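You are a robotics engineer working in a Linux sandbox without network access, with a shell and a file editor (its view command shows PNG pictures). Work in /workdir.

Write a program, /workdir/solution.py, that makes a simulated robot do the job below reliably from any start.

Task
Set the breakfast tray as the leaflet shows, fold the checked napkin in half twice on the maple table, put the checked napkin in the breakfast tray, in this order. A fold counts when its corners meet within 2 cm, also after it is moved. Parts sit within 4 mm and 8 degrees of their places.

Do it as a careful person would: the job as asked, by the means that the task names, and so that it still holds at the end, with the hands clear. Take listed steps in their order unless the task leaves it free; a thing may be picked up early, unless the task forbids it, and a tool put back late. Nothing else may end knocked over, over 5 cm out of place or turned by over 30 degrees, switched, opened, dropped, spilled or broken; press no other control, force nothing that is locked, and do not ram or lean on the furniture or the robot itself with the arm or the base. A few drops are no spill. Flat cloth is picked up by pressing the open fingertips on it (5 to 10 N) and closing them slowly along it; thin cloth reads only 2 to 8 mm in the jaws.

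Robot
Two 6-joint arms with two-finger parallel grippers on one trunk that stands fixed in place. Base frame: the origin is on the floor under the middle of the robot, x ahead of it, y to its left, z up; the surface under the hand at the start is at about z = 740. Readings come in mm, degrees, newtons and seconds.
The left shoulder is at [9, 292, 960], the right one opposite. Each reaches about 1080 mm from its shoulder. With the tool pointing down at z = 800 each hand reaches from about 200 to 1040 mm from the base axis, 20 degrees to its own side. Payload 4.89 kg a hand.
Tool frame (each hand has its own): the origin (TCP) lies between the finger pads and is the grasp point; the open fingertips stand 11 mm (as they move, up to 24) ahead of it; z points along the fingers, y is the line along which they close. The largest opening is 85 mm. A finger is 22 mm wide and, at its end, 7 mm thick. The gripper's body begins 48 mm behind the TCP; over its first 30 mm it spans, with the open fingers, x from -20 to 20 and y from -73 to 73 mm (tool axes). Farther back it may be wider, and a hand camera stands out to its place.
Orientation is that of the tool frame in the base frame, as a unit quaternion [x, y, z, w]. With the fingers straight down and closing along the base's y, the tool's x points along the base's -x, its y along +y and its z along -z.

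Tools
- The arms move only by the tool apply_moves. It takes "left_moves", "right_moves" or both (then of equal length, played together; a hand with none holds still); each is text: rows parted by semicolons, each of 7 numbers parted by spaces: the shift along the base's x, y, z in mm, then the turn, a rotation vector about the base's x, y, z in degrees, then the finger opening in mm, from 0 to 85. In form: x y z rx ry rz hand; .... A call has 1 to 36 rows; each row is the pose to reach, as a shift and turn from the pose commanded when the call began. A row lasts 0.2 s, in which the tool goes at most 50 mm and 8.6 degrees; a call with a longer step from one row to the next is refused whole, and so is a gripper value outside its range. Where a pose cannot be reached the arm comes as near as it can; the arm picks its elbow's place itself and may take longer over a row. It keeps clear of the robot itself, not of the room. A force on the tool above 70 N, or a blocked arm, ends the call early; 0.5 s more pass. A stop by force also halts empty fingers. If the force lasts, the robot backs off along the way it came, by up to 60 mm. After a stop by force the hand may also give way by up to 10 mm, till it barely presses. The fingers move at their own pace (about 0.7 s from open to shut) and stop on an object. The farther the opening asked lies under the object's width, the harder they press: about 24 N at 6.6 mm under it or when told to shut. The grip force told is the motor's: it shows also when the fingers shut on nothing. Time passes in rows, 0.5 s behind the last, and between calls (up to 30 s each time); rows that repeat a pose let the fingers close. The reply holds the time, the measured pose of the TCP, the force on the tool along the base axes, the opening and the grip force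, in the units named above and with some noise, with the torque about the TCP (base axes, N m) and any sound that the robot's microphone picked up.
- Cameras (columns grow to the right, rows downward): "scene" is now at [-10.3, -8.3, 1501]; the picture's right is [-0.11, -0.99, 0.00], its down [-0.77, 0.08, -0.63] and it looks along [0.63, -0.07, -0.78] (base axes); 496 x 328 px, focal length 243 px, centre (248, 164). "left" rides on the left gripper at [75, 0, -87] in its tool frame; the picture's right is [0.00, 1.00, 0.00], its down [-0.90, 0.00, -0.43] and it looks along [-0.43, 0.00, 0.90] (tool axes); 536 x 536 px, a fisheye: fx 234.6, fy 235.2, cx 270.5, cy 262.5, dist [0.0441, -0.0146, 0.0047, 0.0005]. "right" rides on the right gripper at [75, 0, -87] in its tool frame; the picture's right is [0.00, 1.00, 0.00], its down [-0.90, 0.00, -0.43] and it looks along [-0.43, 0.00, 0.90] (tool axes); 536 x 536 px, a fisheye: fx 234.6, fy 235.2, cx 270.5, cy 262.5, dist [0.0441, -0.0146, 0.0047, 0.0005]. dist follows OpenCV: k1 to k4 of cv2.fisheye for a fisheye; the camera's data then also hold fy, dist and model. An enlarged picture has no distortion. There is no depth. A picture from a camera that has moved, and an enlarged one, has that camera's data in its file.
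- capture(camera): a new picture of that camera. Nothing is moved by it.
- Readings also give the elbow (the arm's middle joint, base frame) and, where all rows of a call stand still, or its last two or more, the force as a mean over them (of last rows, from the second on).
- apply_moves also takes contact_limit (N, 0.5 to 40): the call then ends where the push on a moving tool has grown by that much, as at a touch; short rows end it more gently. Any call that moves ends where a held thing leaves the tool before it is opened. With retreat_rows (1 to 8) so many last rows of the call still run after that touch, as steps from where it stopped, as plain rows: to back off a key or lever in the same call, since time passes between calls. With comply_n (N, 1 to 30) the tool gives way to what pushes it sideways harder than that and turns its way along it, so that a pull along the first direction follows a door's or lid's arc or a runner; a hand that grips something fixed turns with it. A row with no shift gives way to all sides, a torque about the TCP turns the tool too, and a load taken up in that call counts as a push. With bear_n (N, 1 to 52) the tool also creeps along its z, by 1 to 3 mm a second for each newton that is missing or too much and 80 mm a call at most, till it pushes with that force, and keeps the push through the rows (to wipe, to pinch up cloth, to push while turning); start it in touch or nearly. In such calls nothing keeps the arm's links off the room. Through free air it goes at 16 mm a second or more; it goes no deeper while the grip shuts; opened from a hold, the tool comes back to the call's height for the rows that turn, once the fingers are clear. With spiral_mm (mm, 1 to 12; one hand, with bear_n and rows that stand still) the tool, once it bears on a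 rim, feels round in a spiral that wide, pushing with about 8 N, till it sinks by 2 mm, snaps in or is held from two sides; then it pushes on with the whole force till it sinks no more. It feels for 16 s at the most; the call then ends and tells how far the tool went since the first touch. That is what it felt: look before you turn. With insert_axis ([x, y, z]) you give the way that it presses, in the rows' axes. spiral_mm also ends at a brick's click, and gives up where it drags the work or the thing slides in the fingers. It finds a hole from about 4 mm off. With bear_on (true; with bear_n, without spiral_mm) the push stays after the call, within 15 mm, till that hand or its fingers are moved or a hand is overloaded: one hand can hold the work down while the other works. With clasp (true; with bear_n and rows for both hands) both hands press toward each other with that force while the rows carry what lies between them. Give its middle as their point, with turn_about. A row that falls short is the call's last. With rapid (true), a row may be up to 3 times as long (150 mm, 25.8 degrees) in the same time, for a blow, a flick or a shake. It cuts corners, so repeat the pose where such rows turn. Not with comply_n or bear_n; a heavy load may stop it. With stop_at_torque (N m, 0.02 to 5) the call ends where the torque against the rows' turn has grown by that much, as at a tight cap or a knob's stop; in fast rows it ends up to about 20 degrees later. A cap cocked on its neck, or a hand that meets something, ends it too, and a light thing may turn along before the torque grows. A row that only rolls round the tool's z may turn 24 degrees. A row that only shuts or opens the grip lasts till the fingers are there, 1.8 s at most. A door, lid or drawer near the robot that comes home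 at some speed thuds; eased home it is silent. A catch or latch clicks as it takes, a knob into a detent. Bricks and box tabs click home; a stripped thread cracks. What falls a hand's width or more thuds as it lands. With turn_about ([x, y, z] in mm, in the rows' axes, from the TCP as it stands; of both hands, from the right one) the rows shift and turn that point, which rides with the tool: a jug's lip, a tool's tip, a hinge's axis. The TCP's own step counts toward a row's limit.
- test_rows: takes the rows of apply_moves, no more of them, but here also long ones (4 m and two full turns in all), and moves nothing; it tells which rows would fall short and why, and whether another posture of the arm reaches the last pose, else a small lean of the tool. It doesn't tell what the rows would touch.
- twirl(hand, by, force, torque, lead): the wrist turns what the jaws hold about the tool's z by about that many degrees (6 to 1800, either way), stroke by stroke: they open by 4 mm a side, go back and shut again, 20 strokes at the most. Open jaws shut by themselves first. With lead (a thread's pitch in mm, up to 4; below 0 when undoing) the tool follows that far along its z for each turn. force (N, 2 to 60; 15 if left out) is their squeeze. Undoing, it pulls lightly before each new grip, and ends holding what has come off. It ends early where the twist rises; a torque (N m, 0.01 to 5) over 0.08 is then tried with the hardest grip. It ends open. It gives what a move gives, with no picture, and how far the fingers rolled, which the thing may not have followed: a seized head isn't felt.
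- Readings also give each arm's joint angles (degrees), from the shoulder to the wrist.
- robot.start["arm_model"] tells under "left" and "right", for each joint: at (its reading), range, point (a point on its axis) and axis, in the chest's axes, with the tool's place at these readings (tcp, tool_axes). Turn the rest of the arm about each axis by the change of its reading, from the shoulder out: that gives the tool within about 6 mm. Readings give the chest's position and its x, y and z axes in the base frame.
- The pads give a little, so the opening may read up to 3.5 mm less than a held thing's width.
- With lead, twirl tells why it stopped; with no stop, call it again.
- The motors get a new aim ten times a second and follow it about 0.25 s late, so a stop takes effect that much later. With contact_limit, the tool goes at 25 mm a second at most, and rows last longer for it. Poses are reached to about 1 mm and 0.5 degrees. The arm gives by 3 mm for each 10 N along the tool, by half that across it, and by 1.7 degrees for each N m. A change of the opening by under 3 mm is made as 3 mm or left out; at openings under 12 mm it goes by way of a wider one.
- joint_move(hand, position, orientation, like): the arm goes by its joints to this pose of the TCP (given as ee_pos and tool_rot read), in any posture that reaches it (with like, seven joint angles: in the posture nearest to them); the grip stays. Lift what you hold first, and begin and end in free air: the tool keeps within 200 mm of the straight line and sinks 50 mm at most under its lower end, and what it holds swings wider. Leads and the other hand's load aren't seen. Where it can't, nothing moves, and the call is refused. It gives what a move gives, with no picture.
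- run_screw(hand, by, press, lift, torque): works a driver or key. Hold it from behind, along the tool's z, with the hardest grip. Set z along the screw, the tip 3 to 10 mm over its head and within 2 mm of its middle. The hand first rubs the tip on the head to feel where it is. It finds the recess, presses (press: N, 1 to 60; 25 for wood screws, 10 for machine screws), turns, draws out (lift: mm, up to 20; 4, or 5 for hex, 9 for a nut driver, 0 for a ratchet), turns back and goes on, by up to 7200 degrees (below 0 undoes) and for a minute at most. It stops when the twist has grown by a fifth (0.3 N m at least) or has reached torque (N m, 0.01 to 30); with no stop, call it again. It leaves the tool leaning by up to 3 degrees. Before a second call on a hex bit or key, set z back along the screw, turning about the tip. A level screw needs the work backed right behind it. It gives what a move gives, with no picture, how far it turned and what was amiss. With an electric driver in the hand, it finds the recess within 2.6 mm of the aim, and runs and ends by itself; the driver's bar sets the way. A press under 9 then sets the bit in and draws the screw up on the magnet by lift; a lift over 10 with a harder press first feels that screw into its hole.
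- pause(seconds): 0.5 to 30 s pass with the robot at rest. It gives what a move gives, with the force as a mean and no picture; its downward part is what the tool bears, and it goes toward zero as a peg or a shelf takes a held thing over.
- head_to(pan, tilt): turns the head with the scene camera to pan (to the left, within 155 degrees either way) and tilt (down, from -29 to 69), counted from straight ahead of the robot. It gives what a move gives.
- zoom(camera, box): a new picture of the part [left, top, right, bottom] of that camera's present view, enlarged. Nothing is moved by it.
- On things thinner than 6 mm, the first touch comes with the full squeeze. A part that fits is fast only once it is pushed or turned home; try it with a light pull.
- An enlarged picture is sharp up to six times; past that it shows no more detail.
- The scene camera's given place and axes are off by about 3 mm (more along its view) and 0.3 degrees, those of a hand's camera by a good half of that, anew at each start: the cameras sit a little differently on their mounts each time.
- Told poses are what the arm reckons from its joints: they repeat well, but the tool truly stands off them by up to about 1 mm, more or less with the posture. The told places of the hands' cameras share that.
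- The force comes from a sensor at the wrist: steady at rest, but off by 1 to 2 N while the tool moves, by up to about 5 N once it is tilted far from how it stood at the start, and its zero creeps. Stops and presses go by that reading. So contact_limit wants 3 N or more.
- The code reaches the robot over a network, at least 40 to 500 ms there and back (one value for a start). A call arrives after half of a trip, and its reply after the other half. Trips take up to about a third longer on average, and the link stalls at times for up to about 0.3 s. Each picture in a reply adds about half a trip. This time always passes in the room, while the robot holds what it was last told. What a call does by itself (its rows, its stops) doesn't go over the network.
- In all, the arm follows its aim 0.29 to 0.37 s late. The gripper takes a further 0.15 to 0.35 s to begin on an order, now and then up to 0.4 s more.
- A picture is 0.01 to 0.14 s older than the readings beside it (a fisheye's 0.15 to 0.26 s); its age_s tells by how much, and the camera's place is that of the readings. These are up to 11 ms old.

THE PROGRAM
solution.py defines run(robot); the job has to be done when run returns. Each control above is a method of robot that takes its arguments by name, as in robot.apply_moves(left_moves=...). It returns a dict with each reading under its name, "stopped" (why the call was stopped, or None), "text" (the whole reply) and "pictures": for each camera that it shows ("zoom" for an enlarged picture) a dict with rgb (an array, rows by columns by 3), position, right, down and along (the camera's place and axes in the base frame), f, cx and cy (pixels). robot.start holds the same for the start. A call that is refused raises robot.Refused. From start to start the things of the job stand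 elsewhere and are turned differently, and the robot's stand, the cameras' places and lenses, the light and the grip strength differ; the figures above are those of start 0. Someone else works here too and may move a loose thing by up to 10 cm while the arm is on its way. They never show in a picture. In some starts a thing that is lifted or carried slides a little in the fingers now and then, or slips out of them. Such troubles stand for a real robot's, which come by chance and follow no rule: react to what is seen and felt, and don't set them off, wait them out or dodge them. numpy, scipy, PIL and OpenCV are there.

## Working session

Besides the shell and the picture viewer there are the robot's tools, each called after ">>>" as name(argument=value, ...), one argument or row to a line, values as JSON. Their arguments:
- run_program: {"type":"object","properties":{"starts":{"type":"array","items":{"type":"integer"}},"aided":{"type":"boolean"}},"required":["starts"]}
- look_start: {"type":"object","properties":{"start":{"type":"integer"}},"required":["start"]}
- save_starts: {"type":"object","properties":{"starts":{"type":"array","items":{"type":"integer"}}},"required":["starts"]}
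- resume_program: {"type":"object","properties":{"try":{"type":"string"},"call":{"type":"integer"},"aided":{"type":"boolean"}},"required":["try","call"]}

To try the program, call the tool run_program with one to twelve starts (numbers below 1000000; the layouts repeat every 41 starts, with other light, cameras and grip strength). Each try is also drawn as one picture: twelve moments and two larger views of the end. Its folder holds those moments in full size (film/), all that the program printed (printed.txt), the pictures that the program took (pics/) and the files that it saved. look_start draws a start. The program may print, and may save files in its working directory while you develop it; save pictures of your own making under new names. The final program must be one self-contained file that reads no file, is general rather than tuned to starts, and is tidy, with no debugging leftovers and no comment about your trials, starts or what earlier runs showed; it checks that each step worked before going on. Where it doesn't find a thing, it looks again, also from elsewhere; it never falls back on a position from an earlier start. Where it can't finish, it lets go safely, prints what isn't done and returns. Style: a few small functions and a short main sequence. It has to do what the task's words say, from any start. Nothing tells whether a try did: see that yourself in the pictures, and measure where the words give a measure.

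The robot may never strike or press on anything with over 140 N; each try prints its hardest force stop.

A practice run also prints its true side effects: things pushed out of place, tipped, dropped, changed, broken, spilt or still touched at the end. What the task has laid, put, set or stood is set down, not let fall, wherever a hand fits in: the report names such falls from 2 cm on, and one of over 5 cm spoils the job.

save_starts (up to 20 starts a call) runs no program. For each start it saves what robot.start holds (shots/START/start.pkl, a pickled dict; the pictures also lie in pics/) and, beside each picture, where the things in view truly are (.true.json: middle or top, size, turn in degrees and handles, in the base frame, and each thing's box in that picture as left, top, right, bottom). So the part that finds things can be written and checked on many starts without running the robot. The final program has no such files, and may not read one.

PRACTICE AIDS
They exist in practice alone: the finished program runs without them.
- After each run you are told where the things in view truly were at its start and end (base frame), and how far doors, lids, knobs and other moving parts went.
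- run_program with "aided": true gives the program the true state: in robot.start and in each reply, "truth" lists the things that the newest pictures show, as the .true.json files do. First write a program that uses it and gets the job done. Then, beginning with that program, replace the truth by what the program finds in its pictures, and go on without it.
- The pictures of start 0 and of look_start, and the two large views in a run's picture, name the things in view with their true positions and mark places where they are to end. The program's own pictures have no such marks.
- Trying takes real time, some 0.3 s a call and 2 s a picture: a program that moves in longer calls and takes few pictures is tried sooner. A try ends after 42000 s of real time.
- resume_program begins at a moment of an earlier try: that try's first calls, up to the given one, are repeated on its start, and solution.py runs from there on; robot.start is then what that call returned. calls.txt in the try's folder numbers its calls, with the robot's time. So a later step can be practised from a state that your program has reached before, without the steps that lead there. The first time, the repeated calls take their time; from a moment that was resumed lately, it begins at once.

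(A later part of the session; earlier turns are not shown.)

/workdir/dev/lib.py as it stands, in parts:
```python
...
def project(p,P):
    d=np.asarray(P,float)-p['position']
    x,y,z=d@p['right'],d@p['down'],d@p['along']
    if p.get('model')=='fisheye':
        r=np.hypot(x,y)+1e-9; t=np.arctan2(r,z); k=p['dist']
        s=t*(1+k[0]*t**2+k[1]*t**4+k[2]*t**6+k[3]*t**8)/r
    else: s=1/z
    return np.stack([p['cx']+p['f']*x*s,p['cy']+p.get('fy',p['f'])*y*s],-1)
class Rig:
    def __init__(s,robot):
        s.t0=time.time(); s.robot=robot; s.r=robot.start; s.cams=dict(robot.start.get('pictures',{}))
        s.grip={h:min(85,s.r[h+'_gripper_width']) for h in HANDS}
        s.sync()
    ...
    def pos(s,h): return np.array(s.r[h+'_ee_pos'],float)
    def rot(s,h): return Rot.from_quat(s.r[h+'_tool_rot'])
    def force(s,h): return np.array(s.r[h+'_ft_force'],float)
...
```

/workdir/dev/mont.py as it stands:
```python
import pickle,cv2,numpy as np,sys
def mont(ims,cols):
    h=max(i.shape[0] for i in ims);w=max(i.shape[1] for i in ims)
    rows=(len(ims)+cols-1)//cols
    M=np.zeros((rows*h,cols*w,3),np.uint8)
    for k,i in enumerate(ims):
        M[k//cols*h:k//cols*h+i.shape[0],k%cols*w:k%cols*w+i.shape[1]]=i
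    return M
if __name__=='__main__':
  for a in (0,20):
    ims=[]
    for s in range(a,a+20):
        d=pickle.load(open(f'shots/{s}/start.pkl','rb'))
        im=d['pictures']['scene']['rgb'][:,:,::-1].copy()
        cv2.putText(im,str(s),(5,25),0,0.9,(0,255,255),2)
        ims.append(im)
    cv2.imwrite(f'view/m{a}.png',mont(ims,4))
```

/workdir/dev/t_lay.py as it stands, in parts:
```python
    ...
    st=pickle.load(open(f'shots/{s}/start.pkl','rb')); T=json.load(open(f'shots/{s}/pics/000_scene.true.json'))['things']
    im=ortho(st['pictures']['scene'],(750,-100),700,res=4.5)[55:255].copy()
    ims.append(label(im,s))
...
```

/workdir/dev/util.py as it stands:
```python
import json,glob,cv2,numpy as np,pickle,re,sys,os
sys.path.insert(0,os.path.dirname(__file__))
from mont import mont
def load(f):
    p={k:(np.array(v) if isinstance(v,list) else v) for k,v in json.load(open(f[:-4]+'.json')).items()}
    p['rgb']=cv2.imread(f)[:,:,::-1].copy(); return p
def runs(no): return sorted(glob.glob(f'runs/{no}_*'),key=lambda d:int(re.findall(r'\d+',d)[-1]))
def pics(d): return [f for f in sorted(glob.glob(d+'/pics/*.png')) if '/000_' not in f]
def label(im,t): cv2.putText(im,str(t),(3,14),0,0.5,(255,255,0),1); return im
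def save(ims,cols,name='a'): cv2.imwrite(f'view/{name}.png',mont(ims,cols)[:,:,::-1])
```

View /workdir/view/a.png

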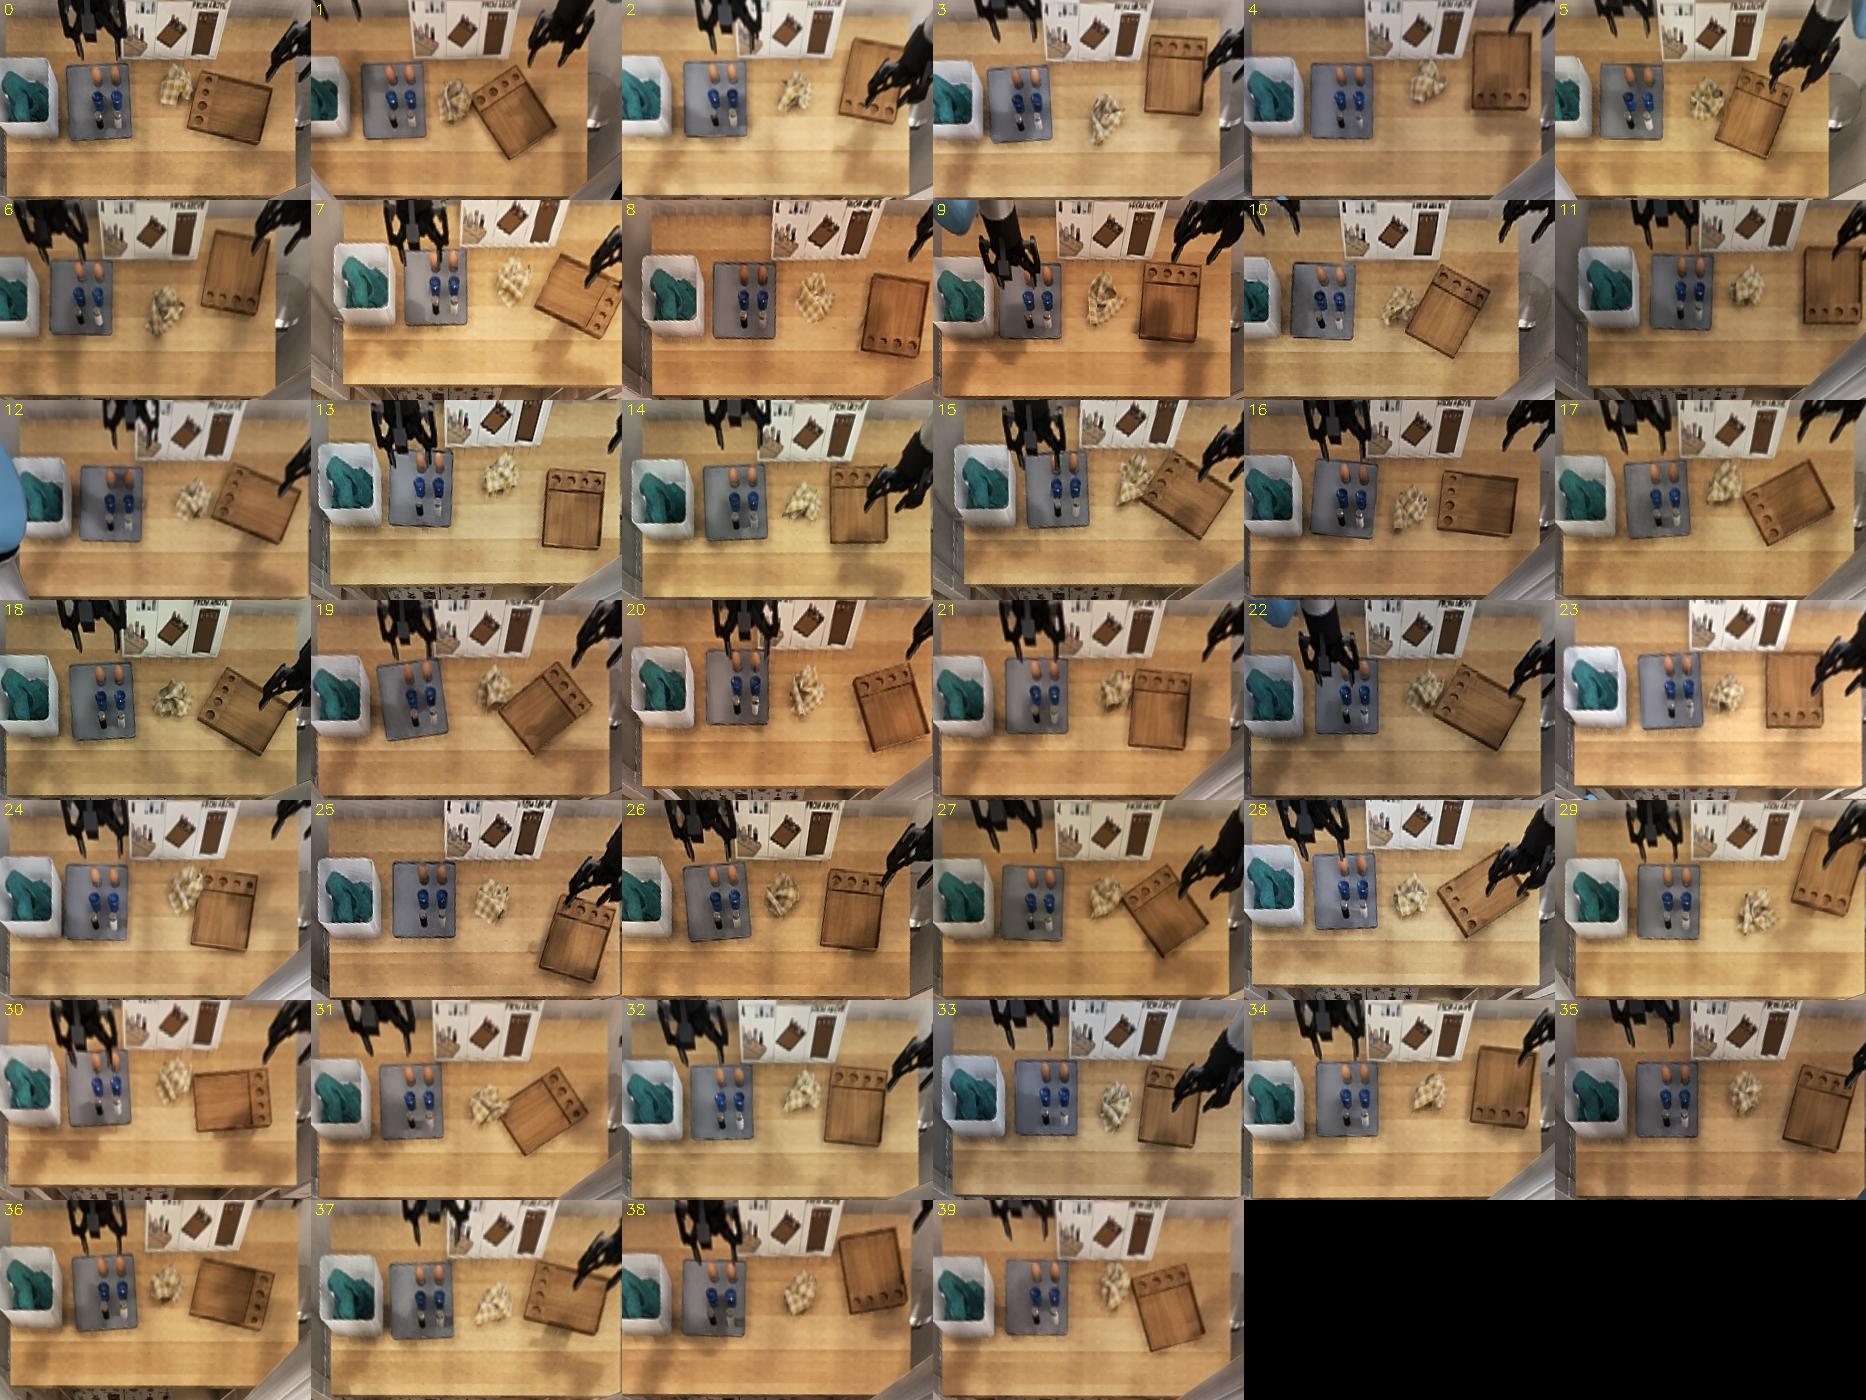

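```bash
mkdir -p /workdir/src; cd /workdir; cat > src/a_base.py <<'E'
"""Set the breakfast tray, fold the checked napkin twice and lay it in the tray."""
from dataclasses import dataclass

import cv2
import numpy as np
from scipy import ndimage
from scipy.spatial.transform import Rotation

HANDS = ('left', 'right')
KEEP = np.nan
TABLE = 740.0           # height of the table top
TOUCH = TABLE + 24.5    # height of the TCP when nearly shut fingertips rest on the table
ARM_BASE = {'left': np.array([60.0, 420.0]), 'right': np.array([60.0, -420.0])}
PARK = {'left': (400, 480), 'right': (400, -600)}


class Trouble(Exception):
    """A step cannot be finished."""


# ---------------------------------------------------------------- plane geometry

def unit(v):
    return np.asarray(v, float) / np.linalg.norm(v)


def perp(v):
    return np.array([-v[1], v[0]])


def heading(degrees):
    return np.array([np.cos(np.radians(degrees)), np.sin(np.radians(degrees))])


def bearing(v):
    return float(np.degrees(np.arctan2(v[1], v[0])))


def wrap(value, period):
    return (value + period / 2) % period - period / 2


def dist(a, b):
    return float(np.linalg.norm(np.subtract(a, b)))


# ---------------------------------------------------------------- arms and cameras

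def pose(xy=(KEEP, KEEP), z=KEEP, yaw=KEEP, tilt=KEEP, lean=KEEP, grip=KEEP):
    """A hand's way point; what is left out stays as it is.

    The fingers point down and close across the heading `yaw`. `tilt` swings them toward that
    heading, `lean` swings them to its left. The camera sits on the side opposite the heading.
    """
    return np.array([xy[0], xy[1], z, yaw, tilt, lean, grip], float)


def attitude(p):
    return Rotation.from_euler('ZXY', [p[3], p[5], 180 - p[4]], degrees=True)


def easy_yaw(hand, xy, yaw):
    """Of the two headings that close the fingers along the same line, the one that suits the arm."""
    outward = bearing(xy - ARM_BASE[hand])
    return outward + wrap(yaw - outward, 180)


def project(picture, points):
    d = np.asarray(points, float) - picture['position']
    x, y, z = d @ picture['right'], d @ picture['down'], d @ picture['along']
    if picture.get('model') == 'fisheye':
        radius = np.hypot(x, y) + 1e-9
        angle = np.arctan2(radius, z)
        scale = angle * np.polyval([*picture['dist'][::-1], 1], angle ** 2) / radius
    else:
        scale = 1 / np.maximum(z, 1e-3)
    return np.stack([picture['cx'] + picture['f'] * x * scale,
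                     picture['cy'] + picture.get('fy', picture['f']) * y * scale], -1)


class Rig:
    """The robot, driven by absolute way points."""

    def __init__(self, robot):
        self.robot, self.reply = robot, robot.start
        self.yaw = {hand: 0.0 for hand in HANDS}
        self.grip = {hand: min(85.0, self.width(hand)) for hand in HANDS}
        self.cameras = dict(robot.start['pictures'])
        self.mounted = {hand: (self.position(hand), self.rotation(hand)) for hand in HANDS}

    def position(self, hand):
        return np.array(self.reply[hand + '_ee_pos'], float)

    def rotation(self, hand):
        return Rotation.from_quat(self.reply[hand + '_tool_rot'])

    def width(self, hand):
        return self.reply[hand + '_gripper_width']

    def pose(self, hand):
        upright = self.rotation(hand) * Rotation.from_euler('Y', -180, degrees=True)
        yaw, lean, tilt = upright.as_euler('ZXY', degrees=True)
        yaw = self.yaw[hand] + wrap(yaw - self.yaw[hand], 360)
        return np.array([*self.position(hand), yaw, -tilt, lean, self.grip[hand]])

    def move(self, step=40, left=None, right=None, **options):
        """Take one hand or both through way points; tells why the move stopped early, if it did."""
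        ways = {hand: np.atleast_2d(way) for hand, way in zip(HANDS, (left, right)) if way is not None}
        rapid = options.get('rapid')
        paths = {hand: [self.pose(hand)] for hand in ways}
        for k in range(max(map(len, ways.values()))):
            legs = {hand: np.nan_to_num((way[k] if k < len(way) else pose()) - paths[hand][-1])
                    for hand, way in ways.items()}
            count = max(max(np.linalg.norm(leg[:3]) / step, np.abs(leg[3:6]).sum() / (20 if rapid else 8))
                        for leg in legs.values())
            count = max(1, int(np.ceil(count)))
            for hand, leg in legs.items():
                start = paths[hand][-1]
                paths[hand] += [start + leg * (i + 1) / count for i in range(count)]
                if rapid:
                    paths[hand].append(start + leg)
        for first in range(1, len(next(iter(paths.values()))), 36):
            stopped = self.send({hand: path[first:first + 36] for hand, path in paths.items()}, options)
            if stopped:
                return stopped
        return None

    def travel(self, **ways):
        """A quick move through free air."""
        return self.move(step=100, rapid=True, **ways)

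    def send(self, paths, options):
        rows = {}
        for hand, path in paths.items():
            origin, back = self.position(hand), self.rotation(hand).inv()
            table = [(*(p[:3] - origin), *(attitude(p) * back).as_rotvec(degrees=True), np.clip(p[6], 0, 85))
                     for p in path]
            rows[hand + '_moves'] = '; '.join(' '.join(f'{v:.2f}' for v in row) for row in table)
        self.reply = self.robot.apply_moves(**rows, **options)
        for hand, path in paths.items():
            self.yaw[hand], self.grip[hand] = path[-1][3], path[-1][6]
        return self.reply['stopped']

    def capture(self, camera):
        self.cameras[camera] = self.robot.capture(camera=camera)['pictures'][camera]
        if camera in HANDS:
            self.mounted[camera] = self.position(camera), self.rotation(camera)
        return self.cameras[camera]

    def camera(self, name):
        """A camera's data at its present place."""
        data = dict(self.cameras[name])
        if name in HANDS:
            origin, rotation = self.mounted[name]
            turn = self.rotation(name) * rotation.inv()
            data.update({axis: turn.apply(np.array(data[axis])) for axis in ('right', 'down', 'along')})
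            data['position'] = self.position(name) + turn.apply(data['position'] - origin)
        return data

    def zoom(self, camera, xy, half, z=TABLE):
        """An enlarged picture of a level square."""
        data = self.camera(camera)
        seen = project(data, [(xy[0] + a, xy[1] + b, z) for a in (-half, half) for b in (-half, half)])
        size = np.array(data['rgb'].shape[1::-1])
        low = np.clip(seen.min(0), 0, size - 24)
        high = np.clip(seen.max(0), low + 24, size)
        return self.robot.zoom(camera=camera, box=[int(v) for v in (*low, *high)])['pictures']['zoom']


# ---------------------------------------------------------------- top views

def blur(image, sigma):
    return cv2.GaussianBlur(np.asarray(image, np.float32), (0, 0), sigma)


def morph(mask, operation, radius):
    disc = cv2.getStructuringElement(cv2.MORPH_ELLIPSE, (2 * int(radius) + 1,) * 2)
    return cv2.morphologyEx(mask.astype(np.uint8), operation, disc) > 0


def away(mask):
    return cv2.distanceTransform((~mask).astype(np.uint8), cv2.DIST_L2, 5)


def largest(mask, weight=None):
    labels, count = ndimage.label(mask)
    if not count:
        return mask
    return labels == 1 + np.argmax(ndimage.sum(mask if weight is None else weight, labels, range(1, count + 1)))


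class Top:
    """Pictures laid on a level plane; rows run along x, columns along y.

    `light`, `red` and `yellow` are logarithms of the brightness and of two colour ratios, less
    their values on the bare table, so they depend neither on exposure nor on colour cast.
    """

    def __init__(self, pictures, centre, half, z=TABLE + 2, scale=1.0):
        self.scale, self.origin = scale, np.asarray(centre[:2], float) - half
        steps = np.arange(int(2 * half / scale)) * scale
        grid = np.broadcast_arrays(self.origin[0] + steps[:, None], self.origin[1] + steps[None, :], float(z))
        total = weight = 0
        for picture in pictures:
            u, v = np.moveaxis(project(picture, np.stack(grid, -1)) - 0.5, -1, 0).astype(np.float32)
            rows, columns = picture['rgb'].shape[:2]
            share = np.clip(np.minimum(np.minimum(u, columns - 1 - u), np.minimum(v, rows - 1 - v)), 0, 40)
            total = total + share[..., None] * cv2.remap(np.ascontiguousarray(picture['rgb']), u, v, cv2.INTER_LINEAR)
            weight = weight + share
        self.seen = weight > 0
        self.rgb = total / np.maximum(weight, 1e-6)[..., None]
        level = np.clip(blur(self.rgb, 1) / 255, 0.02, 0.985)
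        r, g, b = np.moveaxis(np.log(level) - 0.18 * np.log(1 - level ** 4), -1, 0)
        rough = blur(np.abs(blur(g - b, 2) - blur(g - b, 8)), 6)
        plain = self.seen & (rough < 0.035) & (g - b > 0.15)
        plain = plain if plain.any() else np.ones_like(plain)
        bare = plain & (r > np.percentile(r[plain], 80) - 0.25)
        self.light, self.red, self.yellow = (c - np.median(c[bare]) for c in (r, r - g, g - b))

    def world(self, cells):
        return self.origin + np.asarray(cells, float) * self.scale

    def at(self, image, xy):
        cells = (np.asarray(xy) - self.origin) / self.scale
        flat = cells.reshape(-1, 2).T
        return ndimage.map_coordinates(np.asarray(image, np.float32), flat, order=1).reshape(cells.shape[:-1])
E
cat > src/c_see.py <<'E'


# ---------------------------------------------------------------- seeing the napkin

SIDE = 260.0    # length of the napkin's side
CHECK = 33.5    # period of its pattern
BORDER = 4.4    # a hem runs this far outside the middle of a stripe
ACROSS = np.linspace(2, 2 + CHECK, 16, endpoint=False)


@dataclass
class Hem:
    """A straight piece of the napkin's own border, with the cloth on its left."""
    start: np.ndarray
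    end: np.ndarray
    quality: float
    first_corner: np.ndarray = None
    last_corner: np.ndarray = None

    @property
    def along(self):
        return unit(self.end - self.start)

    @property
    def length(self):
        return dist(self.start, self.end)


def cloth_mask(top):
    """Where the napkin is. Its colours lie on one curve from white to yellow; wood is redder."""
    lit = top.seen & (top.light > -1.3)
    tint = np.clip(top.yellow, -0.3, 0.7)
    curve = np.array([-0.23, 0.36, -0.055])
    dots = morph(lit & (top.yellow > 0.26) & (top.red - np.polyval(curve, tint) < 0.07), cv2.MORPH_OPEN, 2 / top.scale)
    dots &= largest(away(dots) * top.scale < 24, dots)
    if dots.sum() * top.scale ** 2 < 400:
        return None
    gap = away(dots) * top.scale
    core = morph(dots, cv2.MORPH_CLOSE, 20 / top.scale) & lit
    curve[1:] += np.polyfit(tint[core], (top.red - np.polyval(curve, tint))[core], 1)
    shade = top.light - blur(top.light * dots, 14 / top.scale) / (blur(dots, 14 / top.scale) + 1e-12)
    features = np.dstack([70 + 900 * (top.red - np.polyval(curve, tint)),
                          120 + 150 * np.minimum(top.yellow, -0.22), 120 + 25 * np.clip(shade, -3, 0.2)])
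    labels = np.where((gap > 32) | ~top.seen, cv2.GC_BGD, cv2.GC_PR_BGD).astype(np.uint8)
    labels[core | (lit & (gap < 24) & (features[..., 0] < 88) & (shade > -0.3))] = cv2.GC_PR_FGD
    labels[morph(dots, cv2.MORPH_ERODE, 2 / top.scale) | morph(core, cv2.MORPH_ERODE, 10 / top.scale)] = cv2.GC_FGD
    box = ndimage.find_objects((gap < 48).astype(int))[0]
    part = np.ascontiguousarray(labels[box])
    cv2.setRNGSeed(0)
    cv2.grabCut(np.ascontiguousarray(features[box].clip(0, 255).astype(np.uint8)), part, None,
                np.zeros((1, 65)), np.zeros((1, 65)), 2, cv2.GC_INIT_WITH_MASK)
    labels[box] = part
    return ndimage.binary_fill_holes(largest(morph(labels & 1, cv2.MORPH_OPEN, 2 / top.scale)))


def straight_runs(outline, tolerance=4.0, least=45):
    count, ring, runs, last = len(outline), np.vstack([outline, outline]), [], 0
    for first in range(count):
        last, grew = max(last, first + 2), False
        while last + 1 < first + count:
            chord = ring[first:last + 2] - ring[first]
            if np.abs(chord @ perp(chord[-1])).max() >= tolerance * np.linalg.norm(chord[-1]):
                break
            last, grew = last + 1, True
        if grew and dist(ring[last], ring[first]) >= least:
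            runs.append(ring[first:last + 1])
    return runs


def hem_offset(wave):
    """How far a hem lies from the line at which the phase of the stripes was taken."""
    return wrap(np.angle(wave) * CHECK / (2 * np.pi) - BORDER, CHECK / 2)


class Cloth:
    """The napkin in a top view: its outline, hems and corners."""

    def __init__(self, top, mask):
        self.top, self.mask = top, mask.astype(np.float32)
        self.pattern = np.clip(1 - np.exp(-top.yellow - 0.24), 0, 0.62)
        self.pattern /= np.percentile(self.pattern[mask], 90)
        self.centre = top.world(np.argwhere(mask).mean(0))
        self.area = mask.sum() * top.scale ** 2
        self.outline = self.trace(mask)
        self.hems = self.find_hems()

    def trace(self, mask, spacing=3.0):
        contour = max(cv2.findContours(mask.astype(np.uint8), cv2.RETR_EXTERNAL, cv2.CHAIN_APPROX_NONE)[0], key=len)
        ring = self.top.world(ndimage.gaussian_filter1d(contour[:, 0, ::-1].astype(float), 2, axis=0, mode='wrap'))
        if cv2.contourArea(ring.astype(np.float32), oriented=True) < 0:
            ring = ring[::-1]
        ring = np.vstack([ring, ring[:1]])
        run = np.r_[0, np.cumsum(np.linalg.norm(np.diff(ring, axis=0), axis=1))]
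        return np.stack([np.interp(np.arange(0, run[-1], spacing), run, c) for c in ring.T], 1)

    def covers(self, xy):
        return self.top.at(self.mask, xy) > 0.5

    def weave(self, origin, along, lengths, depths=ACROSS):
        """Complex amplitudes of the stripes that run along a strip and of those that cross it."""
        strip = self.top.at(self.pattern, origin + lengths[:, None, None] * along + depths[None, :, None] * perp(along))
        strip = (strip - strip.mean()) / 0.16
        return (np.mean(strip * np.exp(2j * np.pi * depths / CHECK)[None, :]),
                np.mean(strip * np.exp(2j * np.pi * lengths / CHECK)[:, None]))

    def hem_along(self, run):
        """The hem that a straight run of the outline follows; None where it is a mere fold."""
        middle = run[2:-2].mean(0)
        along = np.linalg.svd(run[2:-2] - middle, full_matrices=False)[2][0]
        along *= np.sign(along @ (run[-1] - run[0]))
        lengths = np.arange((run[0] - middle) @ along, (run[-1] - middle) @ along, 2.0)
        waves = {turn: self.weave(middle, heading(bearing(along) + turn), lengths)[0] for turn in range(-10, 11)}
        turn = max(waves, key=lambda t: abs(waves[t]))
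        wave = waves[turn]
        if abs(wave) < 0.55 or abs(hem_offset(wave)) > 4 or abs(np.radians(turn)) * np.ptp(lengths) > 9:
            return None
        along = heading(bearing(along) + turn)
        line = middle + perp(along) * hem_offset(wave) + np.arange(lengths[0] - 25, lengths[-1] + 25)[:, None] * along
        line = line[largest(self.covers(line + 7 * perp(along)) & ~self.covers(line - 9 * perp(along)))]
        return Hem(line[0], line[-1], abs(wave)) if len(line) > 40 else None

    def corner_at(self, guess, first_side):
        """The napkin's own corner near a place, if the cloth lies flat there, left of `first_side`."""
        sides = [heading(bearing(first_side) + turn) for turn in range(-12, 13, 2)]
        x = max(sides, key=lambda side: np.abs(self.weave(guess, side, ACROSS)).sum())
        y, waves = perp(x), np.array(self.weave(guess, x, ACROSS))
        if np.abs(waves).min() < 0.55 or np.abs(hem_offset(waves)).max() > 5.5:
            return None
        corner = guess + y * hem_offset(waves[0]) + x * hem_offset(waves[1])
        out = np.arange(10, 45, 3.0)[:, None]
        inside, outside = (self.covers(corner + np.vstack([out * x + d * y, out * y + d * x])).mean() for d in (6, -6))
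        return corner if inside > 0.9 and outside < 0.1 else None

    def find_hems(self):
        found, kept = filter(None, map(self.hem_along, straight_runs(self.outline))), []
        for hem in sorted(found, key=lambda h: -h.length * min(h.quality, 0.9)):
            middle = (hem.start + hem.end) / 2
            if not any(k.along @ hem.along > 0.9 and 0 < (middle - k.start) @ k.along < k.length for k in kept):
                hem.first_corner = self.corner_at(hem.start, hem.along)
                hem.last_corner = self.corner_at(hem.end, perp(hem.along))
                kept.append(hem)
        return kept


def see_cloth(pictures, centre, half, z=TABLE + 2, scale=1.0):
    top = Top(pictures, centre, half, z, scale)
    mask = cloth_mask(top)
    return Cloth(top, mask) if mask is not None and mask.sum() * scale ** 2 > 1500 else None
E
cat > dev/dbg.py <<'E'


def draw(c, N=None, pts=(), name='', top=None):
    top = top or c.top
    im = top.rgb.astype(np.uint8).copy()
    px = lambda q: tuple(int(round(v)) for v in ((np.asarray(q[:2]) - top.origin) / top.scale)[::-1])
    if c is not None:
        cv2.drawContours(im, cv2.findContours(c.mask.astype(np.uint8), 0, 1)[0], -1, (0, 0, 255), 1)
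        for h in c.hems:
            cv2.line(im, px(h.start), px(h.end), (0, 200, 0), 2)
            for q in (h.first_corner, h.last_corner):
                if q is not None: cv2.circle(im, px(q), 7, (255, 0, 255), 2)
    for q in (N['own_corners'] if N else []): cv2.circle(im, px(q), 3, (255, 0, 0), -1)
    for q in pts: cv2.drawMarker(im, px(q), (0, 0, 0), 0, 14, 2)
    im = im[::-1, ::-1].copy(); cv2.putText(im, name, (3, 18), 0, 0.6, (0, 0, 255), 2); return im
E
cat > dev/t_mask.py <<'E'
import sys,time; sys.path.insert(0,'dev')
from util import *
for f in ('src/a_base.py','src/c_see.py','dev/dbg.py'): exec(open(f).read())
cases=[]
for d in runs('006'):
    if d.endswith('start2'): continue
    L=[l for l in pickle.load(open(d+'/log.pkl','rb')) if l[0]=='laid']
    for f,l in zip(pics(d)[1::2],L): cases.append((d[9:],[load(f)],l[2]))
for d in runs('005'):
    s=d.split('start')[1]; N=[t for t in json.load(open(f'shots/{s}/pics/000_scene.true.json'))['things'] if 'napkin' in t['name']][0]
    cases.append((d[9:],[load(pics(d)[0])],N))
ims=[]
for name,P,N in cases:
    t0=time.time(); c=see_cloth(P,N['centre'],210); dt=time.time()-t0
    ims.append(cv2.resize(draw(c,N,name=name,top=Top(P,N['centre'],210)),(300,300),interpolation=cv2.INTER_AREA))
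print(dt)
save(ims,6)
E
python dev/t_mask.py
```

```text
0.17503809928894043
```

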